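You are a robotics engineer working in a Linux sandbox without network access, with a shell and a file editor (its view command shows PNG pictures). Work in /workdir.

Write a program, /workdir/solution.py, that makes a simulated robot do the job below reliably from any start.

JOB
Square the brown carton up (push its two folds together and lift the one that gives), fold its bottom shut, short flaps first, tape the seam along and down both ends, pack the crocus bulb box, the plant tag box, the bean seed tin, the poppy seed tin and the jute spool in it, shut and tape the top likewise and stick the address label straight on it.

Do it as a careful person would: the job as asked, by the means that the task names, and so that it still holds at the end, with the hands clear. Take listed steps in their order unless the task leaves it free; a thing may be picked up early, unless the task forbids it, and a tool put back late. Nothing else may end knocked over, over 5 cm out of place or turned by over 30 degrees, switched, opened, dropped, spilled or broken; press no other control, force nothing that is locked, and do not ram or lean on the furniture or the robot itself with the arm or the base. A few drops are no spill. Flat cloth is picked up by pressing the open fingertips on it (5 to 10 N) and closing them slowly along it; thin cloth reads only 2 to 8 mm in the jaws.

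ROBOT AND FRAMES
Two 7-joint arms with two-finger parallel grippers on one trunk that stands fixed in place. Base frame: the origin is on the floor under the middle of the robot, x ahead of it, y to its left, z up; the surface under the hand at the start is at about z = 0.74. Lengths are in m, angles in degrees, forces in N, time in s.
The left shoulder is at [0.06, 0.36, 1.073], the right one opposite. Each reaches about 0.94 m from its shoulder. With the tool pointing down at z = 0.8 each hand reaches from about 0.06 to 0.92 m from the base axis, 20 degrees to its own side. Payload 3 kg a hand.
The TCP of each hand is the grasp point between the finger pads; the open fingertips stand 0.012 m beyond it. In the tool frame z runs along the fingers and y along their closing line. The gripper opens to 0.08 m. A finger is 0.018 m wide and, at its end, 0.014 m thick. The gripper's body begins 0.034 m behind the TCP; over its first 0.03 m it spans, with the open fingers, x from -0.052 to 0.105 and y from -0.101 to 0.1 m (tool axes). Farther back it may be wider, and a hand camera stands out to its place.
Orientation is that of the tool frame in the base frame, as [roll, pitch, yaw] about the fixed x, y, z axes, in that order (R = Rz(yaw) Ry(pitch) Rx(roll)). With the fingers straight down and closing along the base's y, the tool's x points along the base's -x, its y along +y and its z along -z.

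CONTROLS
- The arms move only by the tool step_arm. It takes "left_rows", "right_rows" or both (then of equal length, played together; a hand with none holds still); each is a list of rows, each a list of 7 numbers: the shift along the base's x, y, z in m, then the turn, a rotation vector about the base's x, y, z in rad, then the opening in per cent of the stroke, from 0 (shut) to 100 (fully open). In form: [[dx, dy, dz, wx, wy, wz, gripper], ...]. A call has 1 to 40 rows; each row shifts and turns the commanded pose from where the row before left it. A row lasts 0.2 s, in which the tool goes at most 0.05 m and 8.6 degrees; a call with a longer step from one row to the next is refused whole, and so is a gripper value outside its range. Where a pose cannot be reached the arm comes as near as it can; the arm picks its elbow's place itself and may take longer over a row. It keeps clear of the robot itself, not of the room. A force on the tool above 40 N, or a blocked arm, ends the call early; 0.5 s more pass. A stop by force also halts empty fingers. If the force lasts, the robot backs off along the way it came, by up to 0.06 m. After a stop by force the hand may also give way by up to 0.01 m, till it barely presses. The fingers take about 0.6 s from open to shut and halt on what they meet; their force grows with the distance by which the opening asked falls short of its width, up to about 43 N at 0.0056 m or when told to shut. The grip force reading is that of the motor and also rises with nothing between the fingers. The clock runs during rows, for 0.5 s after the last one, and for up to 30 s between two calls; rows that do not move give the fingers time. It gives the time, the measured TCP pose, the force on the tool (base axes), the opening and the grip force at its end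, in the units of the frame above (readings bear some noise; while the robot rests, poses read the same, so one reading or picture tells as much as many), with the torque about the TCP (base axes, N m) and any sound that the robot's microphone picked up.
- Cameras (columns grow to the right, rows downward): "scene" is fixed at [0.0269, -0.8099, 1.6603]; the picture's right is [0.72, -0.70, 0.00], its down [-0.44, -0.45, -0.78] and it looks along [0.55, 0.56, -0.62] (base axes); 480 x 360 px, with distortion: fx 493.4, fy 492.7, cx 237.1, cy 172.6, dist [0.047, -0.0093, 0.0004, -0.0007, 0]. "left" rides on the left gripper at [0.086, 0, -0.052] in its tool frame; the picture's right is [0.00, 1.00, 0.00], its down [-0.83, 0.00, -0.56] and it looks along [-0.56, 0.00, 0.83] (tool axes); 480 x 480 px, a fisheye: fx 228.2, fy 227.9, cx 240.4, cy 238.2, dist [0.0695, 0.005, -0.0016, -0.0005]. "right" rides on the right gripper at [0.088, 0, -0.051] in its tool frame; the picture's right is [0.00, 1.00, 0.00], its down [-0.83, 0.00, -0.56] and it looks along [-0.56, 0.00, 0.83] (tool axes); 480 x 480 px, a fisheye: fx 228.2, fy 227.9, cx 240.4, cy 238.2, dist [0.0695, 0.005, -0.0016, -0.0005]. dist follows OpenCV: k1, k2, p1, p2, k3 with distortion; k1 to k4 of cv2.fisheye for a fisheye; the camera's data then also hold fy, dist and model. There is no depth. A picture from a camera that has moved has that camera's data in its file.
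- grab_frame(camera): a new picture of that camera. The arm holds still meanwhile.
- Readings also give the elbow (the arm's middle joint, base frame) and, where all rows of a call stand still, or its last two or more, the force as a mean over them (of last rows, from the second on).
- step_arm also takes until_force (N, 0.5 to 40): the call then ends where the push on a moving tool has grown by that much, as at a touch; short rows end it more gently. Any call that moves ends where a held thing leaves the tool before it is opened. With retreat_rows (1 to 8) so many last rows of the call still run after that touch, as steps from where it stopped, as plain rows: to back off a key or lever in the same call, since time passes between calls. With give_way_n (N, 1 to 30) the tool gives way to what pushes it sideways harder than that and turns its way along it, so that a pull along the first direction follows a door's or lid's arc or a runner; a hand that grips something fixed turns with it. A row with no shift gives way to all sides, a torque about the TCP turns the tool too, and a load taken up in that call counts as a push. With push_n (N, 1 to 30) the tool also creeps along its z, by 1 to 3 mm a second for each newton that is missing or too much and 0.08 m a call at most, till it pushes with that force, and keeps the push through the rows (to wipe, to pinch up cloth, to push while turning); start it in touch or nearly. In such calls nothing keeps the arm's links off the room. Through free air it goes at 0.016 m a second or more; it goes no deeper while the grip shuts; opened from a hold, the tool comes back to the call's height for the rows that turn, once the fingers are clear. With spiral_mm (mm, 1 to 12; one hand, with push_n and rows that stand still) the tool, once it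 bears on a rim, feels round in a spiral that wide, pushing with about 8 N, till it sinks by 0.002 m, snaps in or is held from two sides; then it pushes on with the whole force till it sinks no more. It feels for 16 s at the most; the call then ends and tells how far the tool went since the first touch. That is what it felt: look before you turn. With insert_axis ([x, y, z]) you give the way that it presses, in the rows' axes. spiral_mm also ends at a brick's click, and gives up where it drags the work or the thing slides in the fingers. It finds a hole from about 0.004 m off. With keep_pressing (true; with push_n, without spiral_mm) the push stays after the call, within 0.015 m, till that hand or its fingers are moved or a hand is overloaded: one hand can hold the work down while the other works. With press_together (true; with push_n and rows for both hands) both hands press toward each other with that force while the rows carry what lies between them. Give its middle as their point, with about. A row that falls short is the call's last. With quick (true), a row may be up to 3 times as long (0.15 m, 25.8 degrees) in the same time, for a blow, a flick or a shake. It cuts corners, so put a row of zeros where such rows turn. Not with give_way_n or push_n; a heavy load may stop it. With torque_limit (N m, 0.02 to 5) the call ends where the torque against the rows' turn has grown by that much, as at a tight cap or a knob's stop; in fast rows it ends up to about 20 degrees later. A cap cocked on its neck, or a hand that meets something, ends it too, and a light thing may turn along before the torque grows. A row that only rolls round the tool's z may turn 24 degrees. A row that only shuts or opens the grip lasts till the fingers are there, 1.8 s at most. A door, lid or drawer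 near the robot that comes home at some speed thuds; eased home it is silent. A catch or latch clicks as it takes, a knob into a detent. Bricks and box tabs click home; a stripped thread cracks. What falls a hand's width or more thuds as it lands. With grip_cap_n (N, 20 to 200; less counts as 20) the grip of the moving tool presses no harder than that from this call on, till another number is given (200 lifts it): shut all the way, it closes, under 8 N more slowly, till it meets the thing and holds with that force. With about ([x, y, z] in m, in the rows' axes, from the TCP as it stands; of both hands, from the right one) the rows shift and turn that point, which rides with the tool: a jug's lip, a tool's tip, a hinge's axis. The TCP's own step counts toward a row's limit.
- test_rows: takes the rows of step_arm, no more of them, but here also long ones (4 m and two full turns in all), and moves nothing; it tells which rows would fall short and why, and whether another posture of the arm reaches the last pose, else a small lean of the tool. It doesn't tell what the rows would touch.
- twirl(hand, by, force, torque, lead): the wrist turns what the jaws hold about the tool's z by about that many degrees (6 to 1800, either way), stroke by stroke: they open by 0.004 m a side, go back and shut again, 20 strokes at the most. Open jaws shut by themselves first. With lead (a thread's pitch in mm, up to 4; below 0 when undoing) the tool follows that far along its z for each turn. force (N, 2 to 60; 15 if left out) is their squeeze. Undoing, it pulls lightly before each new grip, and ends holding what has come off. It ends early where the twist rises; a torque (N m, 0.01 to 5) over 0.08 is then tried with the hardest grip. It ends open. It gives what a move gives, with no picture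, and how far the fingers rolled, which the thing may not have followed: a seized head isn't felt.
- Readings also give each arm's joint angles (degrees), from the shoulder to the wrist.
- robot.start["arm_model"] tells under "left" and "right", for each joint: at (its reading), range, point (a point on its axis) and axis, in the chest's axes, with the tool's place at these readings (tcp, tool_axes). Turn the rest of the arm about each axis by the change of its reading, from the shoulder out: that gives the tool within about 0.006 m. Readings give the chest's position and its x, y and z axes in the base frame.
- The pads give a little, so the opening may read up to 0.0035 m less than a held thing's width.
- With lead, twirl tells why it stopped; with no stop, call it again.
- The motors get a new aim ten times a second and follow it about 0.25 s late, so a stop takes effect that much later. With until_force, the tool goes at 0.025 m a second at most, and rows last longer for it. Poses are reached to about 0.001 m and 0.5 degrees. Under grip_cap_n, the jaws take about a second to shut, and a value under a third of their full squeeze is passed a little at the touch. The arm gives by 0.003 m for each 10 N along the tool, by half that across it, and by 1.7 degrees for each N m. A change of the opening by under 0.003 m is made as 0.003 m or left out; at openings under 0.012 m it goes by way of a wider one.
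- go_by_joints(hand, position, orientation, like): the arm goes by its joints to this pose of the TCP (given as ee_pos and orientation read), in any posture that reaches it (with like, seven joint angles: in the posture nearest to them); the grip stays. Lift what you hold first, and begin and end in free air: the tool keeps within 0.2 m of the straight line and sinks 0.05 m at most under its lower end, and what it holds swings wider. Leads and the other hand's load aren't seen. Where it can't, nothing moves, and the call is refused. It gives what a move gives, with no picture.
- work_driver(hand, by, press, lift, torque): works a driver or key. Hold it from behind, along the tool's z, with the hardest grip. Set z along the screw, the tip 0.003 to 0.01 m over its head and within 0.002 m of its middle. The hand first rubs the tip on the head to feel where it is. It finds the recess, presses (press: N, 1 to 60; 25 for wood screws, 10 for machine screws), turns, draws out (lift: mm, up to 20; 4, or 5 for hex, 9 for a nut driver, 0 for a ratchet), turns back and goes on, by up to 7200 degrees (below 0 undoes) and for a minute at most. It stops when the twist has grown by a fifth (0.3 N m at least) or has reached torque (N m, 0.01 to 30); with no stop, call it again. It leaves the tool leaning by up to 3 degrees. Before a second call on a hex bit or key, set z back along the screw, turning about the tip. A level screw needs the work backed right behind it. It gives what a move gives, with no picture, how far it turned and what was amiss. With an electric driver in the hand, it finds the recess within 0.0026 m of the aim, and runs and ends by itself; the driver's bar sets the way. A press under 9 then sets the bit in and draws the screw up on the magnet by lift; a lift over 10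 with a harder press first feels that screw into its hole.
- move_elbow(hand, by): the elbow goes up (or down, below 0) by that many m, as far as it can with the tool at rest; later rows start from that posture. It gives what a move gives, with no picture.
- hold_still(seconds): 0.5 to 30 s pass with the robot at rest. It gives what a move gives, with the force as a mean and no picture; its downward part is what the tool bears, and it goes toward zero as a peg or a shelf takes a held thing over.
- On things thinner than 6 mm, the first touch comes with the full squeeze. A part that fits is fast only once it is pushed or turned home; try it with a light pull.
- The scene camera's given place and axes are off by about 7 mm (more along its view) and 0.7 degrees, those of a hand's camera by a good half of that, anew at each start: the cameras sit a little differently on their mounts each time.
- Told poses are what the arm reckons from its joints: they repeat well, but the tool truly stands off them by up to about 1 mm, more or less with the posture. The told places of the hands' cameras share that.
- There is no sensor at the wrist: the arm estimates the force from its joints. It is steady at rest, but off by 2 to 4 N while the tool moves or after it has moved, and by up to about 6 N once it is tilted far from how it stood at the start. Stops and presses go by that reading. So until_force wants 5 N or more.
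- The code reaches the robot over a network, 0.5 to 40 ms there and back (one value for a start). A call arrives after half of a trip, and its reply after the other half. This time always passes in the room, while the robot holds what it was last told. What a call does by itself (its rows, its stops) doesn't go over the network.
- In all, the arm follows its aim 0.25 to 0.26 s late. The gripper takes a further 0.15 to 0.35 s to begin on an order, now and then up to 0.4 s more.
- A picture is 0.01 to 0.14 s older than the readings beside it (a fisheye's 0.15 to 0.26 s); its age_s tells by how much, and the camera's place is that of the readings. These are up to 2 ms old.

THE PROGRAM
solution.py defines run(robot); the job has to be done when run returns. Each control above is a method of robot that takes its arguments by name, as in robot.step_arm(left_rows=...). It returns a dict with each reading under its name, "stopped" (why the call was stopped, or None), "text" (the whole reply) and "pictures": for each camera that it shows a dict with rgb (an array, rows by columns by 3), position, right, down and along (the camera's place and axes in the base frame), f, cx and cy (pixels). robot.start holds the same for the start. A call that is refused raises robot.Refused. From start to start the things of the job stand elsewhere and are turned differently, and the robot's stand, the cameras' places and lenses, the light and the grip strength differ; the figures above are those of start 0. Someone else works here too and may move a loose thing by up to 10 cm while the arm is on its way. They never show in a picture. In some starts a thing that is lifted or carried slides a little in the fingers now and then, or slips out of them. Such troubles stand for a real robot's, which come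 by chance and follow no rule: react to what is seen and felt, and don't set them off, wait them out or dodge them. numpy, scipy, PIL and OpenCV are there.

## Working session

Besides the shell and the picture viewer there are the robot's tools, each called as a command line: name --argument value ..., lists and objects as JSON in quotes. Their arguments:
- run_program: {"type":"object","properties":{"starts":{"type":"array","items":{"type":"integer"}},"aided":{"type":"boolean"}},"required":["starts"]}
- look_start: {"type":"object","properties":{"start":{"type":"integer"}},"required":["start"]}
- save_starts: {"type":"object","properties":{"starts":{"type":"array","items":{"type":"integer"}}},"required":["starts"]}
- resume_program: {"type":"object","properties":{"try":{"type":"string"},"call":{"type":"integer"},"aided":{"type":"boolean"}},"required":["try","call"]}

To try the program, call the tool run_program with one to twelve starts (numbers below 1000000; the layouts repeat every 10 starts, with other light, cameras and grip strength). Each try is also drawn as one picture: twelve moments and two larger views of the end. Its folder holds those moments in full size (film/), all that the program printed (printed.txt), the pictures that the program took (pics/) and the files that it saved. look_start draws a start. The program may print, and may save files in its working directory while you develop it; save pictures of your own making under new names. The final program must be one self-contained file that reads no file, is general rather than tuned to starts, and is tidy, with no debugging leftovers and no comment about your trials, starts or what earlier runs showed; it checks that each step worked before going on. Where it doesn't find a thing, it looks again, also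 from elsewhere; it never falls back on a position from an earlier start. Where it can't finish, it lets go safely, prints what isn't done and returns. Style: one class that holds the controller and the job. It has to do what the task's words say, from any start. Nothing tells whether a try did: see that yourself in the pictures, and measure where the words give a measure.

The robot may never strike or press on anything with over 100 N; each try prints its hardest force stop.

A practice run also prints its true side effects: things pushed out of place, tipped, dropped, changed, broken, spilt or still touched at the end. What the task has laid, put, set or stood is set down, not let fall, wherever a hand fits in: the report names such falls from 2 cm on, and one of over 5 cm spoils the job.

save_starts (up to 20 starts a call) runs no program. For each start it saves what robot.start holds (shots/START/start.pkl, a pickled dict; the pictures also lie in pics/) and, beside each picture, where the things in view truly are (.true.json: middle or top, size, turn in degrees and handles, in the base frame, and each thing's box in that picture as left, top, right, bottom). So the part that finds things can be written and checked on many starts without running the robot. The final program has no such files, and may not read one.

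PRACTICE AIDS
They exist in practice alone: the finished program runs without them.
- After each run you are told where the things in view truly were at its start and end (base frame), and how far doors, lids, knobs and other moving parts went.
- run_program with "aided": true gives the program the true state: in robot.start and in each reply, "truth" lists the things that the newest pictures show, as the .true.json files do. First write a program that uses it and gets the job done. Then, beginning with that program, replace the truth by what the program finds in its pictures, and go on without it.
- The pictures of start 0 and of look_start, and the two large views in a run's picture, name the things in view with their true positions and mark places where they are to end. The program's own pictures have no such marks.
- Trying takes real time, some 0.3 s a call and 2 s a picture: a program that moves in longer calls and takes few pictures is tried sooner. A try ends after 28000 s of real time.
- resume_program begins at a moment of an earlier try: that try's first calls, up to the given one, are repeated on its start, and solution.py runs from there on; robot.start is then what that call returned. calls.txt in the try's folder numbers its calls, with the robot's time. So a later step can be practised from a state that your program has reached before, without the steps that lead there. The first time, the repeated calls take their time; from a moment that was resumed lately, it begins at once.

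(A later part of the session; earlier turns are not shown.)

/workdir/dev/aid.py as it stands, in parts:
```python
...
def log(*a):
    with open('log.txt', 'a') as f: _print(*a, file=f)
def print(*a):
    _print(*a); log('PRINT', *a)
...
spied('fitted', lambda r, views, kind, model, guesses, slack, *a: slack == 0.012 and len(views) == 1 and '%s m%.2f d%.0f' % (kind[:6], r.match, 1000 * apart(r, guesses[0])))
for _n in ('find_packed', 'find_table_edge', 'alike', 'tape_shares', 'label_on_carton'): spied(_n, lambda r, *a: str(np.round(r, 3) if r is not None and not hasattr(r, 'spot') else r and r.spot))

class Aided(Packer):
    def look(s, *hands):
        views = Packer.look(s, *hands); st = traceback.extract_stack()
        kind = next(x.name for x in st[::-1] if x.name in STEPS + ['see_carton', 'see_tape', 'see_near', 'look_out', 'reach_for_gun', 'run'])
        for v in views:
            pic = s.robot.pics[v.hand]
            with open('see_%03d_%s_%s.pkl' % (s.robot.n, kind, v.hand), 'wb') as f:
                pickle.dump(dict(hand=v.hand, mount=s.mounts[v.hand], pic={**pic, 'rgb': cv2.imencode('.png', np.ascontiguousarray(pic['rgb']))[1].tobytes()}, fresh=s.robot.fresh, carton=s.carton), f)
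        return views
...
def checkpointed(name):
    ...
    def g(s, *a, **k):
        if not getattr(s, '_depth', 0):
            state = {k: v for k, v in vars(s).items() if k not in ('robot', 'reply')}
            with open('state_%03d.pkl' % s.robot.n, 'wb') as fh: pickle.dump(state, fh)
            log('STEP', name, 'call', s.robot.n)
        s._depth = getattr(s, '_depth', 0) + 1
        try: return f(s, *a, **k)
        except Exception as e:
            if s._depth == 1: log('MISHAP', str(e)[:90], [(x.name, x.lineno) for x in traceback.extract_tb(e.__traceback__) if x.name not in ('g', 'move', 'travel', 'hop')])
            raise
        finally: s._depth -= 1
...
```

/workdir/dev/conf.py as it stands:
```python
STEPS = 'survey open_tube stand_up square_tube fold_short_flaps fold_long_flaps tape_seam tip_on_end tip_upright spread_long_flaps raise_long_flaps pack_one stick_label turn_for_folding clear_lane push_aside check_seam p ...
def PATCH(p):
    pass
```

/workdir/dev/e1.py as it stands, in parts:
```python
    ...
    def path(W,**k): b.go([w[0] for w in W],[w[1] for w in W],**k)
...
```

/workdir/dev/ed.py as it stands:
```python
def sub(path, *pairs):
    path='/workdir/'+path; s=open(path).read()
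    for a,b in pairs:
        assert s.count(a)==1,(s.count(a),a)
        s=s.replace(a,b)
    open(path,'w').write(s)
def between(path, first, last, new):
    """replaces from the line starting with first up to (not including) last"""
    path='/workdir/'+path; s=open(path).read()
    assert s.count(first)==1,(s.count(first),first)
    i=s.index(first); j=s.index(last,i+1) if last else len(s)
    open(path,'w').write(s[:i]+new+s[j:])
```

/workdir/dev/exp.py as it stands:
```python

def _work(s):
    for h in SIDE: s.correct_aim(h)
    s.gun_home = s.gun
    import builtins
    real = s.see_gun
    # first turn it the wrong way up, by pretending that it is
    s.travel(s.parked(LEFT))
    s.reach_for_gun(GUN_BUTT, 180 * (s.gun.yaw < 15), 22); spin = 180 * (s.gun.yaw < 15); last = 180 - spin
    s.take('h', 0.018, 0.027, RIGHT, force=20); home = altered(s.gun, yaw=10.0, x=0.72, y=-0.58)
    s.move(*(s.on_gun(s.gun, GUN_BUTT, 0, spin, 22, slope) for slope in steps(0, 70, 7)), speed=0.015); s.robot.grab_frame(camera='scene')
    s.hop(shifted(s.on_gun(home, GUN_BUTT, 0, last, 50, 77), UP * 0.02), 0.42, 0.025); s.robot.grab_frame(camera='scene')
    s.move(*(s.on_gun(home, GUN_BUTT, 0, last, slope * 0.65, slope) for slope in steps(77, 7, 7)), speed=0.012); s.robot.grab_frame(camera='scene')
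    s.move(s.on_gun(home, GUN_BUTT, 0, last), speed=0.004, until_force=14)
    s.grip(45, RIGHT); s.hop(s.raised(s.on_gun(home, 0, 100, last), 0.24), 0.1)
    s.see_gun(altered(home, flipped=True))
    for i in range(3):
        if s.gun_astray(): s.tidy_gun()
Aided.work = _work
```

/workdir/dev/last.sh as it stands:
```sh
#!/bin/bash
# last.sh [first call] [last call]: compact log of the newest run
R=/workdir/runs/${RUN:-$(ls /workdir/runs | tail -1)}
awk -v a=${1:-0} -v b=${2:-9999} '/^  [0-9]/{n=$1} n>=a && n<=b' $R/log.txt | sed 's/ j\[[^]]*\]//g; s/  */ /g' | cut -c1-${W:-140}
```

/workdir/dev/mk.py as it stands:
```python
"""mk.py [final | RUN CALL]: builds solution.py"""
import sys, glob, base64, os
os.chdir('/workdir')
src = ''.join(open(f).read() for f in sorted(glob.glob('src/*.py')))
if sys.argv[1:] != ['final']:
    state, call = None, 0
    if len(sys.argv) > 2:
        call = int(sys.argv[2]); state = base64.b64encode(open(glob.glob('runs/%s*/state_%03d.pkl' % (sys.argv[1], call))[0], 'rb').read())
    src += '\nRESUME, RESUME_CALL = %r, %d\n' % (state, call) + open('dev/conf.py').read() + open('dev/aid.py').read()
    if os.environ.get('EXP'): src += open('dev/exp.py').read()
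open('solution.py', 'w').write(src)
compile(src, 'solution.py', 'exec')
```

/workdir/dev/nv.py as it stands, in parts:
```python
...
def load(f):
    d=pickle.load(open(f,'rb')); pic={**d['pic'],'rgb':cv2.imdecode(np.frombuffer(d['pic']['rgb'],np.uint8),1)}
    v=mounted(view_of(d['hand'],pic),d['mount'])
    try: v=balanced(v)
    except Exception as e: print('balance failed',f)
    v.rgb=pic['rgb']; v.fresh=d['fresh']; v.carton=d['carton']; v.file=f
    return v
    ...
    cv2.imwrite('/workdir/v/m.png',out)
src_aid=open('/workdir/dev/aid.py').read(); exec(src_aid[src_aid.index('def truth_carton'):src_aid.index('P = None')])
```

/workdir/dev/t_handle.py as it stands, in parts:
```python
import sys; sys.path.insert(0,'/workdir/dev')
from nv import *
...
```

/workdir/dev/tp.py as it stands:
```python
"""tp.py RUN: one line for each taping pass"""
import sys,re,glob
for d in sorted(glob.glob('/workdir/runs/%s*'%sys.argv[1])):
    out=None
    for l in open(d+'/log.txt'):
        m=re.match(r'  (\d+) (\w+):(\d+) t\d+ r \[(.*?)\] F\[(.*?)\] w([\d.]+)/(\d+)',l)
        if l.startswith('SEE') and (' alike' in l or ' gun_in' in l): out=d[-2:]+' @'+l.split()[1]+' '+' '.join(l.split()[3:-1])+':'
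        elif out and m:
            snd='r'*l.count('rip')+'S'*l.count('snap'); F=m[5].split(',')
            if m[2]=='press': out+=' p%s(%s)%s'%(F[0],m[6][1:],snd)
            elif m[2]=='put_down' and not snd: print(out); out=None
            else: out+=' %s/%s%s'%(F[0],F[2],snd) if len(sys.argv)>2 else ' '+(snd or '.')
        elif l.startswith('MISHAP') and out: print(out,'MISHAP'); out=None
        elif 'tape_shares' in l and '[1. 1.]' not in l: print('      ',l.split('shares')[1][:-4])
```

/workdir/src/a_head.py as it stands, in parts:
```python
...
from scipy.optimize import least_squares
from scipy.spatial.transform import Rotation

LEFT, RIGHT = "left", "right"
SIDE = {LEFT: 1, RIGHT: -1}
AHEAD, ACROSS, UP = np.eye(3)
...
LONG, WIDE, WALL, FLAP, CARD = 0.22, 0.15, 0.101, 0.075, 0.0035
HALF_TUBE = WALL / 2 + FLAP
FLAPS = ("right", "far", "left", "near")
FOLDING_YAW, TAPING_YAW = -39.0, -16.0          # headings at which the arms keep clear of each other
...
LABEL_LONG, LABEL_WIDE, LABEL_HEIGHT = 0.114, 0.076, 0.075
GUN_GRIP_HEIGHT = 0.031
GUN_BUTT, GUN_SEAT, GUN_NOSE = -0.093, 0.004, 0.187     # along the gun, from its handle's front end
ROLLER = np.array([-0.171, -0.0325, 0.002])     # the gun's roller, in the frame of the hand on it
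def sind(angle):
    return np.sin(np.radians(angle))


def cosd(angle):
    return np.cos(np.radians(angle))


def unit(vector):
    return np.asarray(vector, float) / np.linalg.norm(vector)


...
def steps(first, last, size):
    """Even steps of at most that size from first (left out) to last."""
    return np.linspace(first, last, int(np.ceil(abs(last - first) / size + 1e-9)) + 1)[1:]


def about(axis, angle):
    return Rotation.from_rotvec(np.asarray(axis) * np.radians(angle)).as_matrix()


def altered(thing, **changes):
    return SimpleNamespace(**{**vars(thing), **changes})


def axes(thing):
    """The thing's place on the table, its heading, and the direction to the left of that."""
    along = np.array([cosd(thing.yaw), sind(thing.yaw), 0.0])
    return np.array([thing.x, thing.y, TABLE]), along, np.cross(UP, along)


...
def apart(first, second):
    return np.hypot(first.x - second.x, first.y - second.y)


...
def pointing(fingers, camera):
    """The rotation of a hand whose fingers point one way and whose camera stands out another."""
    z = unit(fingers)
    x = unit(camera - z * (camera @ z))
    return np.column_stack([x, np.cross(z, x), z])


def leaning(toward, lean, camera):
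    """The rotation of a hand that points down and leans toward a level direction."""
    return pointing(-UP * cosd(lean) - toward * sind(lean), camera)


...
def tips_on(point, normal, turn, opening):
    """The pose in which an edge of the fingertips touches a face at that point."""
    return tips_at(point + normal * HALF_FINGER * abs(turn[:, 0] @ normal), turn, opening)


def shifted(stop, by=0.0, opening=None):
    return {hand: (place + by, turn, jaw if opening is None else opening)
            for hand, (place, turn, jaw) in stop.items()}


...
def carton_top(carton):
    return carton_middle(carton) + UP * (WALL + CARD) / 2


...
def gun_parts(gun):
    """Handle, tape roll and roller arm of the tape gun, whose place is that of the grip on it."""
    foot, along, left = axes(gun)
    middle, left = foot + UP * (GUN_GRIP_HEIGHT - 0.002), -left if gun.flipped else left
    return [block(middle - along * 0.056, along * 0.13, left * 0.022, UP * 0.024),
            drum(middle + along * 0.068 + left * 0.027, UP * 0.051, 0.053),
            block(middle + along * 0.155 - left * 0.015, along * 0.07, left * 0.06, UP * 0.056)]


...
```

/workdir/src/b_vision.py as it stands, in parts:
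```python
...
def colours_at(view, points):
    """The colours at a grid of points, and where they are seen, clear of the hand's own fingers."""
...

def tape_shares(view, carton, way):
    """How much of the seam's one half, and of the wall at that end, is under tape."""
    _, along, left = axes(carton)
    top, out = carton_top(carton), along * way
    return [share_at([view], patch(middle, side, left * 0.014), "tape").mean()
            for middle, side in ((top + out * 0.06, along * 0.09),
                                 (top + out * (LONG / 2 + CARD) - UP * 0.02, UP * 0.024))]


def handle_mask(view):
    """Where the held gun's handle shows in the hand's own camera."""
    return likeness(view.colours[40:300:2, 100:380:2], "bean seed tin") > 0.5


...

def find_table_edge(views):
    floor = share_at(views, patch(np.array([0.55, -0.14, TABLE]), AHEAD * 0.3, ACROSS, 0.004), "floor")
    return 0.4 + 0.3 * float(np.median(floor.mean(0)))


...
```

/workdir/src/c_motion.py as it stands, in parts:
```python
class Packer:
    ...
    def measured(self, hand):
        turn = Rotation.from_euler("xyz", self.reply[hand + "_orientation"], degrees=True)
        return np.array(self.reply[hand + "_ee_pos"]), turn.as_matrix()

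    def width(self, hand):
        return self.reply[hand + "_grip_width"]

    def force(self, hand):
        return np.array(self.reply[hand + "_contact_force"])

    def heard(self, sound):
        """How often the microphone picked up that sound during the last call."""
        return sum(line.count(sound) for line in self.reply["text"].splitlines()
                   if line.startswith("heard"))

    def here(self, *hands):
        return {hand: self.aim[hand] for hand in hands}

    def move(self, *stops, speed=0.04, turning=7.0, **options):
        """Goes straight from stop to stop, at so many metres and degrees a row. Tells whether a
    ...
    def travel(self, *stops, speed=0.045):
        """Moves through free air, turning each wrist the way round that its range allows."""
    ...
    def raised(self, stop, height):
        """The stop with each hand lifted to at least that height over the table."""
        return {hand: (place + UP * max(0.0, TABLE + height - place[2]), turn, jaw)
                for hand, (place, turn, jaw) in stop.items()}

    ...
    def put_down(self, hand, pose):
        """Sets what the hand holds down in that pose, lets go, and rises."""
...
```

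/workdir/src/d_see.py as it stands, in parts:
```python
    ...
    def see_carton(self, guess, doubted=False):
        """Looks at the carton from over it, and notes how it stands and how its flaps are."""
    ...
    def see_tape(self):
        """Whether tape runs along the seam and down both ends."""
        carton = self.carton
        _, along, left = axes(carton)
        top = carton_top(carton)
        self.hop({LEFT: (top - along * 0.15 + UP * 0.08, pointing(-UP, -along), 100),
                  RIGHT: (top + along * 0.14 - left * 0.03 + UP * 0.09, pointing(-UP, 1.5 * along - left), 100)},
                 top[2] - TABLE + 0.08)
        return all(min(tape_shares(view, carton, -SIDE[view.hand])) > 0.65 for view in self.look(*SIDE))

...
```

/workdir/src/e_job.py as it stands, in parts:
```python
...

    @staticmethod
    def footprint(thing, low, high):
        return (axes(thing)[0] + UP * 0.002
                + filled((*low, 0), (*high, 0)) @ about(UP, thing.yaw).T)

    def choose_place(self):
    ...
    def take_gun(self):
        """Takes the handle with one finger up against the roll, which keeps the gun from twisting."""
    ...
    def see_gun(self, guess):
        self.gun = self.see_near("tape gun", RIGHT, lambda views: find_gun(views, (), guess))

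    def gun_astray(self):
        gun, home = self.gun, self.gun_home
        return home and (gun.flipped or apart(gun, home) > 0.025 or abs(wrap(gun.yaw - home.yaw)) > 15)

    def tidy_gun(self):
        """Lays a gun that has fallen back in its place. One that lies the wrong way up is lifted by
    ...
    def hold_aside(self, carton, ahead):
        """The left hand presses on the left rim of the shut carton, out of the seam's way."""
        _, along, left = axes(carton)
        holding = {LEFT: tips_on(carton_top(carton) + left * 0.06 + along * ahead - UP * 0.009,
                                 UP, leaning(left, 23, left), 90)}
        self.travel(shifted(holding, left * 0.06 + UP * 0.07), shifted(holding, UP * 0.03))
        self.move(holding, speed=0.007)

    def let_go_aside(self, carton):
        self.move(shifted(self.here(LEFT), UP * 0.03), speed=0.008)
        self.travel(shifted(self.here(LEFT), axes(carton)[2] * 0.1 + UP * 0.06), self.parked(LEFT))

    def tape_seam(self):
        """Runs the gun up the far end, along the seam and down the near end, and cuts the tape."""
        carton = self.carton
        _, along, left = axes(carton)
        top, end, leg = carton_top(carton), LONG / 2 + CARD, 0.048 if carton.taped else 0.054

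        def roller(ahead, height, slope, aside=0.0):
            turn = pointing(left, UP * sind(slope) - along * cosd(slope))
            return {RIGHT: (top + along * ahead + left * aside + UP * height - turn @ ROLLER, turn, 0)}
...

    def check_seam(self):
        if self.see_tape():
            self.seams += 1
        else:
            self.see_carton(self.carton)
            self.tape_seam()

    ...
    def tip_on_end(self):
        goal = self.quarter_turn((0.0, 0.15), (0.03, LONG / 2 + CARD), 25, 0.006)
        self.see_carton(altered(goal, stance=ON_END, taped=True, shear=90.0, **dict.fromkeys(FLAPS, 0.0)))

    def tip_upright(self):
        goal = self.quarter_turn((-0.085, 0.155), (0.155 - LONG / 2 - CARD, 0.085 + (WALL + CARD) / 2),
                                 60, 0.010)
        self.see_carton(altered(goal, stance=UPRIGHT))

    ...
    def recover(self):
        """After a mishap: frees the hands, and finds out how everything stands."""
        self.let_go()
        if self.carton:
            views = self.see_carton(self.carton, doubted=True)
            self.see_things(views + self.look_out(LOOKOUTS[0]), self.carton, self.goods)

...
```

```bash
cd /workdir && cp -r src /tmp/src_086 && cat > /tmp/e.py <<'EOF'
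import sys; sys.path.insert(0,'/workdir/dev')
from ed import *
print(open('/workdir/dev/ed.py').read())
sub('src/a_head.py', ("from scipy.spatial.transform import Rotation\n", "from scipy.spatial.transform import Rotation\nfrom scipy.stats import siegelslopes\n"),
    ("GUN_GRIP_HEIGHT = 0.031\n", "GUN_GRIP_HEIGHT, HANDLE_WIDE = 0.031, 0.022\n"),
    ("along * 0.13, left * 0.022, UP * 0.024", "along * 0.13, left * HANDLE_WIDE, UP * 0.024"))
s=open('/workdir/src/b_vision.py').read()
a=s.index("def handle_mask"); b=s.index("def find_table_edge")
s=s[:a]+'''def gun_in_hand(view, place, turn):
    """How the held gun's handle lies in the hand, from how wide it looks along its length: by how
    many degrees its nose droops about the closing line, and how deep it lies in the fingers."""
    angles = np.arange(90, 37, -0.25)[:, None]
    ways = UP * sind(angles) - AHEAD * cosd(angles)
    rays = ways[:, None] + ACROSS * np.arange(-250, 251)[:, None] / 250
    colours = colours_at(view, view.place + rays @ turn.T)[0] + 0.004
    green = cv2.blur(np.log(colours[..., 1] / colours[..., 0]), (3, 3))
    handle = np.uint8(green[:200] > np.median(green[170:, 240:260]) / 2)
    widths = np.array([np.ptp(np.flatnonzero(row)) + 1 if row.any() else 1
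                       for row in cv2.morphologyEx(handle, cv2.MORPH_OPEN, np.ones((25, 9)))])
    edge = (view.place - place) @ turn + ways[:200] * HANDLE_WIDE * 250 / widths[:, None]
    slope, depth = siegelslopes(edge[:, 2], edge[:, 0])
    return np.array([-np.degrees(np.arctan(slope)), depth])


'''+s[b:]
s=s.replace("(top + out * (LONG / 2 + CARD) - UP * 0.02, UP * 0.024))]","(top + out * (LONG / 2 + CARD) - UP * 0.025, UP * 0.03))]")
open('/workdir/src/b_vision.py','w').write(s)
sub('src/d_see.py' if 'tape_shares' in open('/workdir/src/d_see.py').read() else 'src/c_motion.py', ("> 0.65 for view in self.look(*SIDE))","> 0.78 for view in self.look(*SIDE))"))
sub('dev/aid.py', ("'alike', ","'gun_in_hand', "))
EOF
python3 /tmp/e.py; grep -h "tape_seam:\|press:" runs/086_start30/log.txt | sed -n 8,20p | cut -c1-150
```

```text
def sub(path, *pairs):
    path='/workdir/'+path; s=open(path).read()
    for a,b in pairs:
        assert s.count(a)==1,(s.count(a),a)
        s=s.replace(a,b)
    open(path,'w').write(s)
def between(path, first, last, new):
    """replaces from the line starting with first up to (not including) last"""
    path='/workdir/'+path; s=open(path).read()
    assert s.count(first)==1,(s.count(first),first)
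    i=s.index(first); j=s.index(last,i+1) if last else len(s)
    open(path,'w').write(s[:i]+new+s[j:])

  112 tape_seam:1301 t279 r [790,-190,1088] F[7,1,-2] w22.0/42 j[-2,32,1,93,100,76,54] !! ['heard: rip, rip']
  113 tape_seam:1302 t284 r [716,-166,1099] F[2,1,4] w22.0/42 j[0,20,3,110,102,74,27] 
  114 tape_seam:1304 t287 r [651,-145,1100] F[2,3,5] w22.0/42 j[0,10,4,124,105,74,23] !! ['heard: rip']
  115 tape_seam:1305 t288 l [556,-112,962] F[1,-1,1] w43.9/0 j[29,24,17,108,-28,33,47] 
  116 tape_seam:1306 t290 l [601,30,983] F[1,0,1] w43.9/0 j[14,14,18,122,-18,27,27] 
  119 tape_seam:1308 t302 r [400,-64,1026] F[0,3,4] w21.9/42 j[10,-14,14,164,129,73,-42] !! ['heard: rip, rip, rip, rip, rip']
  120 tape_seam:1309 t304 r [382,-59,1012] F[1,3,-4] w22.0/42 j[12,-14,15,166,132,74,-43] 
  121 press:1281 t305 r [386,-61,1012] F[0,2,-4] w22.0/42 j[11,-13,15,166,131,74,-43] 
  122 press:1281 t306 r [389,-62,1012] F[-3,2,-2] w22.0/42 j[11,-13,14,166,130,74,-42] 
  123 press:1281 t306 r [391,-62,1011] F[-5,3,-3] w22.0/42 j[11,-12,14,165,130,74,-42] !! ['heard: rip']
  124 press:1281 t307 r [392,-63,1010] F[-6,4,-3] w22.0/42 j[11,-12,14,165,130,74,-42] 
  125 tape_seam:1312 t310 r [393,-63,967] F[-5,3,-4] w22.1/41 j[10,-2,14,163,129,78,-50] !! ['heard: rip']
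  126 tape_seam:1314 t313 r [441,-79,1012] F[-2,3,-3] w22.1/41 j[8,-6,11,158,123,75,-18] !! ['heard: snap']
```

```bash
cd /workdir && python3 - <<'EOF'
import pickle
s=pickle.load(open('shots/0/start.pkl','rb'))
print([j['range'] for j in s['arm_model']['right']['joints']] if 'joints' in s['arm_model']['right'] else s['arm_model']['right'])
EOF
grep -h "tape_seam:1309" runs/086_start*/log.txt | sed 's/.* r \(\[[^]]*\]\).* j/\1 /' | cut -c1-60 | sort | head -30
```

```text
{'at': [15.92, 0.1, 4.01, 116.92, -0.01, 62.95, 19.97], 'range': [[-164.0, 164.0], [-99.0, 99.0], [-164.0, 164.0], [6.0, 174.0], [-164.0, 164.0], [-33.0, 179.0], [-209.0, 119.0]], 'point': [[0.06, -0.36, 0.0], [0.06, -0.36, 0.0], [0.0606, -0.3598, 0.316], [0.1381, -0.3317, 0.3158], [0.4949, -0.2024, 0.2148], [0.4949, -0.2024, 0.2148], [0.5777, -0.1724, 0.1079]], 'axis': [[0.0, 0.0, 1.0], [-0.2742, 0.9617, 0.0], [0.0017, 0.0005, 1.0], [-0.3407, 0.9402, 0.0001], [0.8375, 0.3036, -0.4544], [-0.3408, 0.9401, -0.0001], [0.0004, 0.0001, -1.0]], 'slides': [False, False, False, False, False, False, False], 'tcp': [0.5778, -0.1724, 0.0079], 'tool_axes': [[-1.0, 0.0007, -0.0004], [0.0007, 1.0, 0.0001], [0.0004, 0.0001, -1.0]]}
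[372,-58,1010] [0,-17,30,169,136,76,-40] 
[375,-44,1010] [23,-14,9,167,140,70,-46] 
[375,-51,1011] [2,-16,29,168,139,75,-42] 
[375,-54,1011] [-8,-18,39,168,139,77,-39] 
[375,-64,938] [-11,5,32,164,126,81,-56] 
[376,-54,1011] [7,-15,23,168,137,74,-42] 
[376,-71,938] [-16,4,36,164,125,81,-57] 
[378,-66,937] [-14,5,35,164,127,80,-56] 
[379,-52,1011] [-15,-20,47,168,141,79,-37] 
[379,-64,1011] [11,-14,14,167,130,75,-42] 
[379,-67,937] [-9,5,30,163,126,81,-56] 
[379,-70,938] [-18,5,38,164,126,80,-56] 
[381,-60,1011] [10,-14,16,167,132,74,-43] 
[381,-61,1011] [12,-13,14,166,130,74,-43] 
[382,-117,938] [-19,7,26,160,101,84,-51] 
[382,-59,1011] [13,-13,14,166,133,74,-43] 
[382,-59,1012] [12,-14,15,166,132,74,-43] 
[382,-62,1010] [12,-13,14,166,130,74,-43] 
[382,-66,937] [-20,6,40,163,126,80,-57] 
[382,-69,940] [-53,18,69,160,113,69,-60] 
[383,-65,937] [-12,5,33,163,127,80,-56] 
[384,-82,1010] [6,-14,15,168,126,77,-41] 
[386,-121,937] [-58,16,64,159,96,74,-52] 
[387,-115,938] [-33,9,40,159,100,82,-52] 
[388,-80,937] [-28,9,43,160,113,79,-54] 
[392,-59,938] [1,6,21,161,127,80,-55] 
[403,-52,1011] [8,-10,18,163,132,74,-43] 
```

```bash
cd /workdir && cat > /tmp/e.py <<'EOF'
import sys; sys.path.insert(0,'/workdir/dev')
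from ed import *
between('src/e_job.py', "    def tape_seam(self):", "    def check_seam(self):", '''    def on_roller(self, ahead, height, slope, droop=0.0, aside=0.0):
        """The right hand with the gun's roller so far ahead of and over the middle of the seam."""
        _, along, left = axes(self.carton)
        turn = pointing(left, UP * sind(slope) - along * cosd(slope))
        roller = carton_top(self.carton) + along * ahead + left * aside + UP * height
        return {RIGHT: (roller - turn @ ROLLER, turn @ about(ACROSS, -droop), 0)}

    def bring_gun(self):
        """Brings the gun over the far end, and tells how far it has drooped in the fingers."""
        self.take_gun()
        gripped = gun_in_hand(*self.look(RIGHT), *self.measured(RIGHT))
        self.move(shifted(self.here(RIGHT), UP * 0.04), speed=0.012)
        self.travel(self.raised(self.here(RIGHT), 0.22), self.on_roller(0.12, 0.1, 70, aside=-0.15),
                    self.on_roller(END + 0.035, 0.05, 95), speed=0.03)
        droop, depth = gun_in_hand(*self.look(RIGHT), *self.measured(RIGHT)) - gripped
        if abs(droop) > 15 or abs(depth) > 0.007:
            raise RuntimeError("the tape gun has slid in the fingers")
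        return droop

    def run_gun(self, droop):
        """Rolls the tape up the far end, along the seam and down the near end, and cuts it."""
        _, along, left = axes(self.carton)
        leg = 0.048 if self.carton.taped else 0.054

        def roller(ahead, height, slope):
            return self.on_roller(ahead, height, slope, droop)

        def press(ahead, height, slope, farther=0.0, higher=0.0):
            """Steps the roller on till it bears firmly, or begins to pry the fingers apart."""
            widest = self.width(RIGHT) + 0.00055
            for _ in range(10):
                self.move(roller(ahead, height, slope), speed=0.004)
                push = (free - self.force(RIGHT)) @ unit(along * farther + UP * higher)
                if push > 5.5 or self.width(RIGHT) > widest:
                    return ahead if farther else height
                ahead, height = ahead + farther, height + higher
            raise RuntimeError("the tape gun's roller doesn't bear on the carton")

        self.move(roller(END + 0.03, -leg, 92), speed=0.02)
        free = self.force(RIGHT)
        wall = press(END + 0.006, -leg, 92, farther=-0.003)
        self.move(roller(wall, -0.002, 92), speed=0.005)
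        self.move(*(roller(END - 0.004 + 0.007 * cosd(angle), 0.009 * sind(angle), 92 - angle / 4)
                    for angle in (30, 60, 90)), speed=0.004)
        top = press(END - 0.006, 0.009, 70, higher=-0.0012)
        self.move(roller(0.04, top, 70), speed=0.008)
        self.move(shifted(self.here(LEFT), UP * 0.04), speed=0.008)
        self.move(shifted(self.here(LEFT), left * 0.15 + UP * 0.02))
        self.hold_aside(self.carton, 0.0)
        for ahead, goal, slope in ((0.04, -0.03, 62), (-0.03, 0.004 - END, 55)):
            top = press(ahead, top, slope + 7, higher=-0.0012)
            self.move(roller(goal, top - 0.0005, slope), speed=0.008)
        self.move(*(roller(-END - 0.018 * sind(angle), (top + 0.006) * cosd(angle) - 0.006, 55 - angle * 43 / 90)
                    for angle in steps(0, 90, 15)), speed=0.012)
        wall = -END - 0.012
        for height, goal in ((-0.006, -0.028), (-0.028, 0.002 - leg)):
            wall = press(wall, height, 12, farther=0.0012)
            self.move(roller(wall, goal, 12), speed=0.004)
        for slopes in (steps(12, 48, 6), [53], [58], [63]):
            self.move(*(roller(wall - 0.002, -leg - np.interp(slope, (12, 48, 63), (0, 0.006, 0.018)), slope)
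                        for slope in slopes), speed=0.01, turning=3.1)
            if self.heard("snap"):
                break
        self.move(shifted(self.here(RIGHT), -along * 0.03), speed=0.008)
        self.move(roller(-END - 0.04, 0.06, 70), speed=0.02)

    def tape_seam(self):
        """Holds the long flaps shut with the left hand, and tapes them with the right."""
        carton = self.carton
        along = axes(carton)[1]
        opening = np.interp(min(carton.left, carton.right), (37, 53), (100, 55))
        holding = {LEFT: tips_on(carton_top(carton) - along * 0.085 - UP * 0.009, UP,
                                 leaning(-along, 20, -along), opening)}
        self.travel(shifted(holding, UP * 0.09))
        self.move(holding, speed=0.007)
        self.run_gun(self.bring_gun())
        self.carton = altered(carton, **dict.fromkeys(FLAPS, 90.0))
        self.let_go_aside(carton)
        self.move(self.raised(self.here(RIGHT), 0.36), speed=0.02)
        self.put_down(RIGHT, self.loads[RIGHT])
        self.see_gun(self.gun_home)
        self.see_carton(self.carton, doubted=True)

''')
sub('src/e_job.py', ('''    @staticmethod
    def roller_at(place, turn):
        return place + turn @ ROLLER

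''',''), ("(0.03, LONG / 2 + CARD), 25","(0.03, END), 25"), ("(0.155 - LONG / 2 - CARD,","(0.155 - END,"))
sub('src/a_head.py', ("HALF_TUBE = WALL / 2 + FLAP\n","HALF_TUBE, END = WALL / 2 + FLAP, LONG / 2 + CARD\n"))
sub('src/b_vision.py', ("top + out * (LONG / 2 + CARD) - UP","top + out * END - UP"))
EOF
python3 /tmp/e.py && ls runs/076_start20/state_* | head -12 && python3 dev/mk.py 076_start20 92
```

```text
runs/076_start20/state_000.pkl
runs/076_start20/state_009.pkl
runs/076_start20/state_027.pkl
runs/076_start20/state_037.pkl
runs/076_start20/state_057.pkl
runs/076_start20/state_069.pkl
runs/076_start20/state_083.pkl
runs/076_start20/state_092.pkl
runs/076_start20/state_139.pkl
runs/076_start20/state_158.pkl
runs/076_start20/state_178.pkl
runs/076_start20/state_235.pkl
```

```bash
cd /workdir && python3 - <<'EOF'
import sys; sys.path.insert(0,'/workdir/dev')
from ed import *
sub('dev/mk.py', ("    if os.environ.get('EXP')", "    src += 'STOP = %r\\n' % os.environ.get('STOP')\n    if os.environ.get('EXP')"))
sub('dev/aid.py', ("            log('STEP', name, 'call', s.robot.n)\n", "            log('STEP', name, 'call', s.robot.n)\n            if name == STOP: raise SystemExit\n"))
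EOF
STOP=tip_on_end python3 dev/mk.py 076_start20 92
```

```text
(no output)
```

resume_program --try "076_start20" --call 92 --aided true

```text
start 20: the program ran to its end; ended at 881 s after 340 calls; force stops 0; side effects: none; picture: runs/087_start20/film.png
truly, at the start (base frame, m): brown carton middle [0.654, -0.068, 0.742], turned -94.0 degrees; crocus bulb box middle [0.714, 0.325, 0.76], turned -13.0 degrees; brown carton inside top [0.61, -0.065, 0.818], turned -94.0 degrees; plant tag box middle [0.835, 0.181, 0.752], turned -32.0 degrees; bean seed tin middle [0.621, 0.165, 0.756], turned -88.0 degrees; poppy seed tin middle [0.894, 0.074, 0.754], turned -84.0 degrees; jute spool middle [0.742, 0.123, 0.76], turned 45.0 degrees; address label middle [0.91, -0.312, 0.815], turned -73.0 degrees; brown carton back wall middle [0.643, -0.218, 0.751], turned to 178.0 degrees (shut 90.0, open 0.0); brown carton back bottom flap middle [0.554, -0.211, 0.751], turned to 0.0 degrees (shut 90.0, open 0.0); brown carton right wall middle [0.64, -0.253, 0.744], turned to 2.0 degrees (shut 90.0, open 0.0); brown carton right bottom flap middle [0.555, -0.246, 0.744], turned to -0.0 degrees (shut 90.0, open 0.0); brown carton back top flap middle [0.731, -0.224, 0.751], turned to 0.0 degrees (shut 90.0, open 0.0); brown carton right top flap middle [0.725, -0.259, 0.744], turned to -0.0 degrees (shut 90.0, open 0.0); brown carton front bottom flap middle [0.565, -0.062, 0.742], turned to 0.0 degrees (shut 90.0, open 0.0); brown carton left wall middle [0.657, -0.033, 0.748], turned to 2.0 degrees (shut 90.0, open 0.0)
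truly, at the end (base frame, m): brown carton middle [0.622, -0.218, 0.866], turned -14.0 degrees; crocus bulb box middle [0.714, 0.325, 0.76], turned -13.0 degrees; brown carton inside top [0.641, -0.143, 0.911], turned -14.0 degrees; plant tag box middle [0.835, 0.181, 0.752], turned -32.0 degrees; bean seed tin middle [0.621, 0.165, 0.756], turned -88.0 degrees; poppy seed tin middle [0.894, 0.074, 0.754], turned -84.0 degrees; jute spool middle [0.742, 0.123, 0.76], turned 45.0 degrees; address label middle [0.91, -0.312, 0.815], turned -73.0 degrees; brown carton left bottom flap middle [0.572, -0.127, 0.912], turned to 91.6 degrees (shut 90.0, open 0.0); brown carton right bottom flap middle [0.715, -0.161, 0.913], turned to 90.0 degrees (shut 90.0, open 0.0); brown carton left wall middle [0.535, -0.116, 0.866], turned to 87.8 degrees (shut 90.0, open 0.0); brown carton right wall middle [0.752, -0.171, 0.866], turned to 87.8 degrees (shut 90.0, open 0.0); brown carton front bottom flap middle [0.631, -0.181, 0.917], turned to 90.3 degrees (shut 90.0, open 0.0); brown carton back bottom flap middle [0.656, -0.107, 0.917], turned to 90.3 degrees (shut 90.0, open 0.0); brown carton back wall middle [0.665, -0.07, 0.866], turned to 92.2 degrees (shut 90.0, open 0.0); brown carton left top flap middle [0.535, -0.116, 0.782], turned to 0.0 degrees (shut 90.0, open 0.0)
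truly, parts that move: brown carton back wall turns from 90 (shut) to 0 (open) degrees: 178 at the start, 92.2 to 178 on the way, 92.2 at the end; brown carton back bottom flap turns from 90 (shut) to 0 (open) degrees: 0 at the start, 0 to 90.3 on the way, 90.3 at the end; brown carton right wall turns from 90 (shut) to 0 (open) degrees: 2 at the start, 2 to 87.8 on the way, 87.8 at the end; brown carton right bottom flap turns from 90 (shut) to 0 (open) degrees: -0 at the start, -0 to 90.3 on the way, 90 at the end; brown carton back top flap turns from 90 (shut) to 0 (open) degrees: 0 at the start, 0 to 1 on the way, 0.7 at the end; brown carton right top flap turns from 90 (shut) to 0 (open) degrees: -0 at the start, -0 to 0.1 on the way, 0.1 at the end; brown carton front bottom flap turns from 90 (shut) to 0 (open) degrees: 0 at the start, 0 to 90.4 on the way, 90.3 at the end; brown carton left wall turns from 90 (shut) to 0 (open) degrees: 2 at the start, 2 to 87.8 on the way, 87.8 at the end
check seam: a move ended early (stopped in row 28 (right hand): the held thing left the tool; the commanded pose is now the measured one)
```

```bash
cd /workdir && python3 dev/tp.py 087 1 | cut -c1-260; grep -E "^(STEP|MISHAP)" runs/087*/log.txt | cut -c1-150; dev/last.sh 100 145
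```

```text
20 @107 [ 8.122 -0.007]: 1/-2 p6(2.2) 5/-3 4/4r p5(2.1) p4(2.1) 4/8r p4(2.1) 3/7rr p3(2.1) 4/8rr 3/0 p1(2.1) p2(2.1) p2(2.1) p1(2.1) p1(2.1) p-2(2.1) p-3(2.1)r p-6(2.1) -4/0r p-3(2.1) p-4(2.1) -2/0r 0/-2S 1/-2 1/-3 2/-2
        [0.965 1.   ]
        [1.   0.35]
20 @173 [ 9.005 -0.007]: 0/-1 p6(2.1) 4/-1 2/3r p2(2.1) p2(2.1) 3/5r p0(2.1) 3/5rr p1(2.1) p0(2.1) 2/10rr 2/-1 p1(2.1) p2(2.1) p2(2.1) p0(2.1) p-3(2.1)r p-4(2.1) p-6(2.1) -3/-1r p-3(2.1) p-3(2.2) p-4(2.2) p-5(2.6) p-5(2.7) -3/1r 1/-2 -11/4 -11/11 -10/16 1/-2 1
        [0.971 1.   ]
        [1.    0.342]
20 @259 [10.465 -0.007]: -1/-2 p5(2.1) 3/-3 4/3r p4(2.1) p4(2.1) p4(2.1) 2/9r p3(2.1) 4/9rr p3(2.1) 2/6rr 1/-3 p-2(2.1) p0(2.1) p0(2.1) p-2(2.1)r p-2(2.1) p-3(2.1) p-4(2.2) p-4(2.4) p-5(2.6) p-4(2.7) -4/0rr p-4(2.7) p-4(2.9) p-4(3.0) p-3(3.4) -1/-2 1/-2 -11/6 
        [0.96 1.  ]
        [1.   0.38]
20 @347 [ 8.541 -0.007]: 2/-1 p7(2.2) 4/-1r 4/2r p5(2.1) 6/5r p4(2.1) p3(2.1) 2/10rr p3(2.1) 4/6rr 1/-2 p0(2.1) p0(2.1) p0(2.1) p-1(2.1) p0(2.1) p-2(2.1)r p-4(2.1) -3/-1r p-4(2.1) p-5(2.1) -3/0r -1/-2 -7/2 -15/12 -14/17 2/-4 1/-3S 1/-4
        [0.946 1.   ]
STEP tape_seam call 92
STEP check_seam call 151
STEP tidy_gun call 223
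STEP check_seam call 237
STEP tidy_gun call 311
STEP check_seam call 325
MISHAP a move ended early (stopped in row 28 (right hand): the held thing left the tool; the comm [('check_seam', 1360), ('tape_seam', 1351), ('put_do
STEP recover call 385
STEP tidy_gun call 411
STEP check_seam call 426
STEP tip_on_end call 429
 100 approach:800 t256 r [705,-556,770] F[1,0,3] w55.7/0 
 101 take_gun:1225 t257 r [705,-556,771] F[2,-1,3] w26.7/0 
 102 take_gun:1226 t259 r [715,-552,771] F[-2,0,4] w26.7/0 
 103 take:805 t260 r [715,-551,771] F[0,-1,6] w22.1/20 
SEE 104 gun_in_hand [ 0.859 -0.007] 0s
 105 bring_gun:1283 t261 r [715,-552,810] F[1,0,-4] w22.1/21 
 106 bring_gun:1284 t270 r [823,-202,1133] F[1,-2,0] w22.1/21 
SEE 107 gun_in_hand [ 8.122 -0.007] 0s
 108 run_gun:1310 t271 r [810,-200,1033] F[1,-3,-2] w22.1/21 
 109 press:1303 t273 r [788,-193,1034] F[6,-4,-1] w22.2/21 
 110 run_gun:1313 t276 r [788,-192,1085] F[5,-4,-3] w22.2/21 
 111 run_gun:1314 t281 r [712,-168,1099] F[4,-4,4] w22.1/21 !! ['heard: rip']
 112 press:1303 t281 r [712,-168,1099] F[5,-4,3] w22.1/21 
 113 press:1303 t282 r [712,-168,1099] F[4,-4,6] w22.1/20 
 114 run_gun:1317 t284 r [646,-148,1099] F[4,-3,8] w22.1/21 !! ['heard: rip']
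 115 run_gun:1318 t286 l [552,-116,963] F[0,0,0] w43.8/0 
 116 run_gun:1319 t287 l [597,27,983] F[-2,0,0] w43.8/0 
 117 hold_aside:1265 t292 l [656,-81,953] F[-1,1,1] w71.8/0 
 118 hold_aside:1266 t293 l [657,-81,933] F[-4,0,18] w71.8/0 
 119 press:1303 t294 r [643,-147,1099] F[4,-4,6] w22.1/21 
 120 run_gun:1323 t297 r [557,-121,1094] F[3,-2,7] w22.1/21 !! ['heard: rip, rip']
 121 press:1303 t298 r [557,-121,1094] F[3,-2,7] w22.1/21 
 122 run_gun:1323 t301 r [461,-90,1085] F[4,-1,8] w22.1/21 !! ['heard: rip, rip']
 123 run_gun:1324 t304 r [356,-58,979] F[3,-2,0] w22.1/21 
 124 press:1303 t305 r [361,-60,979] F[1,-2,-1] w22.1/21 
 125 press:1303 t306 r [363,-59,979] F[2,-3,0] w22.1/21 
 126 press:1303 t306 r [364,-61,979] F[2,-2,-1] w22.1/21 
 127 press:1303 t307 r [365,-61,978] F[1,-3,-2] w22.1/21 
 128 press:1303 t308 r [366,-61,979] F[1,-2,0] w22.1/21 
 129 press:1303 t309 r [366,-62,978] F[-2,0,-1] w22.1/21 
 130 press:1303 t310 r [367,-61,978] F[-3,0,0] w22.1/21 !! ['heard: rip']
 131 press:1303 t310 r [368,-62,978] F[-6,0,0] w22.1/21 
 132 run_gun:1329 t312 r [368,-63,956] F[-4,0,0] w22.1/21 !! ['heard: rip']
 133 press:1303 t313 r [368,-63,956] F[-3,0,0] w22.1/21 
 134 press:1303 t313 r [369,-62,956] F[-4,1,0] w22.1/21 
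 135 run_gun:1329 t315 r [369,-62,932] F[-2,0,0] w22.1/20 !! ['heard: rip']
 136 run_gun:1331 t318 r [436,-83,1006] F[0,-1,-2] w22.2/21 !! ['heard: snap']
 137 run_gun:1335 t320 r [407,-75,1005] F[1,-2,-2] w22.1/21 
 138 run_gun:1336 t322 r [462,-91,1149] F[1,-1,-3] w22.1/21 
 139 let_go_aside:1269 t323 l [657,-80,953] F[0,0,-2] w71.8/0 
 140 let_go_aside:1270 t328 l [640,219,1059] F[1,0,0] w79.8/0 
 141 tape_seam:1350 t328 r [462,-91,1149] F[2,-2,-2] w22.1/21 
 142 put_down:870 t330 r [462,-92,1179] F[1,-2,-5] w22.1/21 
 143 put_down:871 t337 r [712,-554,810] F[-1,-2,-3] w22.1/21 
 144 put_down:872 t339 r [712,-553,772] F[0,-2,0] w22.1/21 
 145 put_down:873 t341 r [712,-553,772] F[0,-2,0] w33.9/0 
```

```bash
cd /workdir && cat > /tmp/e.py <<'EOF'
import sys; sys.path.insert(0,'/workdir/dev')
from ed import *
sub('src/e_job.py', ("if push > 5.5 or", "if push > 7 or"))
s=open('/workdir/src/e_job.py').read()
import re,textwrap
a=s.index("    def run_gun"); b=s.index("        for slopes in (steps(12, 48, 6)")
body=textwrap.dedent(s[a:b]).replace("0.048 if self.carton.taped else 0.054","0.048")
exp='\n'+body+'''    V=VAR.pop(0); log('VARIANT',V, round(wall+END,4))
    def go(off,h,sl):
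        self.move(roller(wall-off,h,sl),speed=0.01,turning=3.1)
        if self.heard('snap'): log('SNAP',V,off,round(h,4),round(sl,1)); return True
    if V[0]=='tilt':
        go(0.004,-0.05,12) or go(V[1],V[2],12) or any(go(V[1],V[2],sl) for sl in [18,24,30,34,38,41,44,47,50,53])
    else:
        any(go(V[1],-0.046,sl) for sl in steps(12,V[2],6)) or any(go(V[1],h,V[2]) for h in steps(-0.046,-0.072,0.003))
    self.move(shifted(self.here(RIGHT), -along * 0.03), speed=0.008)
    self.move(roller(-END - 0.04, 0.06, 70), speed=0.02)
VAR=[('tilt',0.004,-0.068),('down',0.003,49),('tilt',0.012,-0.068),('down',0.008,52)]
Aided.run_gun=run_gun
def _work(s):
    while VAR:
        try:
            s.tape_seam(); s.see_tape(); s.see_carton(s.carton)
        except RuntimeError: s.recover()
        if s.gun_astray(): s.tidy_gun()
Aided.work=_work
'''
open('/workdir/dev/exp.py','w').write(exp)
EOF
python3 /tmp/e.py; EXP=1 python3 dev/mk.py 076_start20 92
```

```text
(no output)
```

resume_program --try "076_start20" --call 92 --aided true

```text
start 20: the program ran to its end; ended at 928 s after 402 calls; force stops 0; side effects: none; picture: runs/088_start20/film.png
truly, at the start (base frame, m): brown carton middle [0.654, -0.068, 0.742], turned -94.0 degrees; crocus bulb box middle [0.714, 0.325, 0.76], turned -13.0 degrees; brown carton inside top [0.61, -0.065, 0.818], turned -94.0 degrees; plant tag box middle [0.835, 0.181, 0.752], turned -32.0 degrees; bean seed tin middle [0.621, 0.165, 0.756], turned -88.0 degrees; poppy seed tin middle [0.894, 0.074, 0.754], turned -84.0 degrees; jute spool middle [0.742, 0.123, 0.76], turned 45.0 degrees; address label middle [0.91, -0.312, 0.815], turned -73.0 degrees; brown carton back wall middle [0.643, -0.218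, 0.751], turned to 178.0 degrees (shut 90.0, open 0.0); brown carton back bottom flap middle [0.554, -0.211, 0.751], turned to 0.0 degrees (shut 90.0, open 0.0); brown carton right wall middle [0.64, -0.253, 0.744], turned to 2.0 degrees (shut 90.0, open 0.0); brown carton right bottom flap middle [0.555, -0.246, 0.744], turned to -0.0 degrees (shut 90.0, open 0.0); brown carton back top flap middle [0.731, -0.224, 0.751], turned to 0.0 degrees (shut 90.0, open 0.0); brown carton right top flap middle [0.725, -0.259, 0.744], turned to -0.0 degrees (shut 90.0, open 0.0); brown carton front bottom flap middle [0.565, -0.062, 0.742], turned to 0.0 degrees (shut 90.0, open 0.0); brown carton left wall middle [0.657, -0.033, 0.748], turned to 2.0 degrees (shut 90.0, open 0.0)
truly, at the end (base frame, m): brown carton middle [0.624, -0.216, 0.866], turned -14.0 degrees; crocus bulb box middle [0.714, 0.325, 0.76], turned -13.0 degrees; brown carton inside top [0.642, -0.141, 0.911], turned -14.0 degrees; plant tag box middle [0.835, 0.181, 0.752], turned -32.0 degrees; bean seed tin middle [0.621, 0.165, 0.756], turned -88.0 degrees; poppy seed tin middle [0.894, 0.074, 0.754], turned -84.0 degrees; jute spool middle [0.742, 0.123, 0.76], turned 45.0 degrees; address label middle [0.91, -0.312, 0.815], turned -73.0 degrees; brown carton back bottom flap middle [0.658, -0.105, 0.917], turned to 90.3 degrees (shut 90.0, open 0.0); brown carton front bottom flap middle [0.633, -0.179, 0.917], turned to 90.2 degrees (shut 90.0, open 0.0); brown carton left bottom flap middle [0.574, -0.126, 0.912], turned to 91.5 degrees (shut 90.0, open 0.0); brown carton right bottom flap middle [0.717, -0.159, 0.913], turned to 90.0 degrees (shut 90.0, open 0.0); brown carton back wall middle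 [0.667, -0.068, 0.866], turned to 92.5 degrees (shut 90.0, open 0.0); brown carton left wall middle [0.537, -0.115, 0.866], turned to 87.5 degrees (shut 90.0, open 0.0); brown carton right wall middle [0.754, -0.169, 0.866], turned to 87.5 degrees (shut 90.0, open 0.0); brown carton back top flap middle [0.667, -0.069, 0.778], turned to 1.5 degrees (shut 90.0, open 0.0)
truly, parts that move: brown carton back wall turns from 90 (shut) to 0 (open) degrees: 178 at the start, 92.5 to 178 on the way, 92.5 at the end; brown carton back bottom flap turns from 90 (shut) to 0 (open) degrees: 0 at the start, 0 to 90.3 on the way, 90.3 at the end; brown carton right wall turns from 90 (shut) to 0 (open) degrees: 2 at the start, 2 to 87.5 on the way, 87.5 at the end; brown carton right bottom flap turns from 90 (shut) to 0 (open) degrees: -0 at the start, -0 to 90.4 on the way, 90 at the end; brown carton back top flap turns from 90 (shut) to 0 (open) degrees: 0 at the start, 0 to 1.5 on the way, 1.5 at the end; brown carton right top flap turns from 90 (shut) to 0 (open) degrees: -0 at the start, -0 to 0.1 on the way, 0.1 at the end; brown carton front bottom flap turns from 90 (shut) to 0 (open) degrees: 0 at the start, 0 to 90.4 on the way, 90.2 at the end; brown carton left wall turns from 90 (shut) to 0 (open) degrees: 2 at the start, 2 to 87.5 on the way, 87.5 at the end
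```

```bash
cd /workdir && L=runs/088_start20/log.txt; grep -E "VARIANT|SNAP|snap|tape_shares|MISHAP|tidy_gun call" $L | sed 's/ j\[[^]]*\]//g' | cut -c1-130; python3 dev/tp.py 088 1 | cut -c1-400 | grep @; ls runs/088_start20/see*tape_left* runs/088_start20/see*see_tape*
```

```text
VARIANT ('tilt', 0.004, -0.068) 0.0024
  155 run_gun:1957 t332 r [461,-92,1150] F[2,-2,-2] w23.0/21 !! ['heard: snap']
SEE 171 tape_shares [0.944 1.   ] 0s
SEE 171 tape_shares [1. 1.] 0s
VARIANT ('down', 0.003, 49) 0.0024
  243 run_gun:1957 t473 r [465,-90,1148] F[2,-2,-2] w23.4/21 !! ['heard: snap']
SEE 259 tape_shares [0.958 1.   ] 0s
SEE 259 tape_shares [1. 1.] 0s
VARIANT ('tilt', 0.012, -0.068) -0.0048
  320 run_gun:1957 t608 r [467,-94,1150] F[-1,-2,-1] w22.2/21 !! ['heard: snap']
SEE 336 tape_shares [0.951 1.   ] 0s
SEE 336 tape_shares [1. 1.] 0s
MISHAP the tape gun's roller doesn't bear on the carton [('tape_seam', 1347), ('run_gun', 1946), ('press', 1926)]
  386 put_down:871 t736 r [712,-554,810] F[0,-3,-3] w22.1/21 !! ['heard: snap']
VARIANT ('down', 0.008, 52) 0.0024
  472 run_gun:1957 t874 r [468,-97,1149] F[2,-1,-3] w23.0/21 !! ['heard: snap']
SEE 490 tape_shares [0.948 1.   ] 0s
SEE 490 tape_shares [1. 1.] 0s
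20 @107 [ 8.859 -0.007]: 2/0 p8(2.2)r 5/-3r 3/2r p3(2.1) p3(2.1) p2(2.1) p2(2.1) 3/9r p4(2.1) 3/10rr p4(2.1) 1/10rr 2/0 p3(2.1) p2(2.1) p2(2.1) p0(2.1) p0(2.1) p-1(2.1) p-3(2.1)r p-3(2.1) p-6(2.1) 0/-1r p-1(2.1) p-4(2.2) p-4(2.4) p-2(2.6) p-4(2.7)r -2/-1 3/-2 1/0 1/-2 0/-4 1/-4 2/-3 2/-3 -1/-2 2/-4 3/-3 -4/0 -9/4 2/-3 2/-2S 1/-1
20 @190 [ 4.437 -0.007]: 1/-2 p6(2.1) p7(2.2) p7(2.6)r p6(2.7) 4/-3r 4/5r p4(2.2) p3(2.2) 4/8r p2(2.2) 3/8rr p4(2.2) 3/5rr 3/1 p1(2.1) p1(2.1) p1(2.1) p-2(2.1) p0(2.1)r p-4(2.1) p-4(2.1) p-4(2.2) p-3(2.4) p-2(2.7) -4/0r p-3(2.7) p-5(2.7) p-6(3.0)r p-4(3.4) -2/-2 2/-3 2/-2 2/-3 1/-2 1/-2 -1/-2 1/-4 2/-2 2/0 1/0 1/0 2/0 -1/1 -5/4 -7/8 -10/6 2/-4 2/-2S 2/-2
20 @278 [ 8.975 -0.007]: 3/-2 p7(2.2)r p8(2.2) p7(2.7) 3/-1r 4/3r p4(2.2) p4(2.2) 3/8r p2(2.2) 4/6rr p3(2.2) 4/8rr 3/-2 p2(2.1) p0(2.1) p0(2.1) p-3(2.1) p-4(2.1)r p-6(2.1) -3/-1r p-2(2.1) p-4(2.2) -3/-1r 2/-2 0/-1 0/-2 1/-4 0/-4 0/-3 -1/-1 1/-2 2/-1 1/-3 0/-2 0/-2 3/-2 -1/-1S -1/-3
20 @355 [ 9.683 -0.006]: -1/-2 p7(2.1)r 4/-1rr 4/4r p4(2.1) p3(2.1) p2(2.1) 4/8r p5(2.1) 4/11rr p4(2.1) 3/8rr 1/0 p0(2.1) p0(2.1) p2(2.1) p1(2.1) p-1(2.1)r p-1(2.1) p-6(2.1) p-6(2.2) p-5(2.2) p-3(2.6) MISHAP
20 @419 [ 9.884 -0.007]: 1/0 p6(2.2) p6(2.2)r p8(2.6) 4/-2r 3/3r p3(2.2) p2(2.2) 2/8r p1(2.6) 5/7rr p5(2.6) p4(2.6) 0/6rr 3/-2 p1(2.2) p2(2.2) p1(2.2) p-1(2.2) p-1(2.2) p-2(2.2)r p-4(2.2) p-5(2.2) p-7(2.4) -4/0r p-4(2.4) p-5(2.4) p-3(2.7)r p-3(2.7) p-6(3.2) -4/-1 2/-2 2/-3 0/-2 1/-2 -1/-3 1/-5 -1/-2 0/0 2/-1 2/-1 0/-1 2/-1 1/0 -2/1 -5/4 -8/7 3/-1 2/-3S 1/-4
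runs/088_start20/see_171_see_tape_left.pkl
runs/088_start20/see_171_see_tape_left.pkl
runs/088_start20/see_171_see_tape_right.pkl
runs/088_start20/see_259_see_tape_left.pkl
runs/088_start20/see_259_see_tape_left.pkl
runs/088_start20/see_259_see_tape_right.pkl
runs/088_start20/see_336_see_tape_left.pkl
runs/088_start20/see_336_see_tape_left.pkl
runs/088_start20/see_336_see_tape_right.pkl
runs/088_start20/see_490_see_tape_left.pkl
runs/088_start20/see_490_see_tape_left.pkl
runs/088_start20/see_490_see_tape_right.pkl
```

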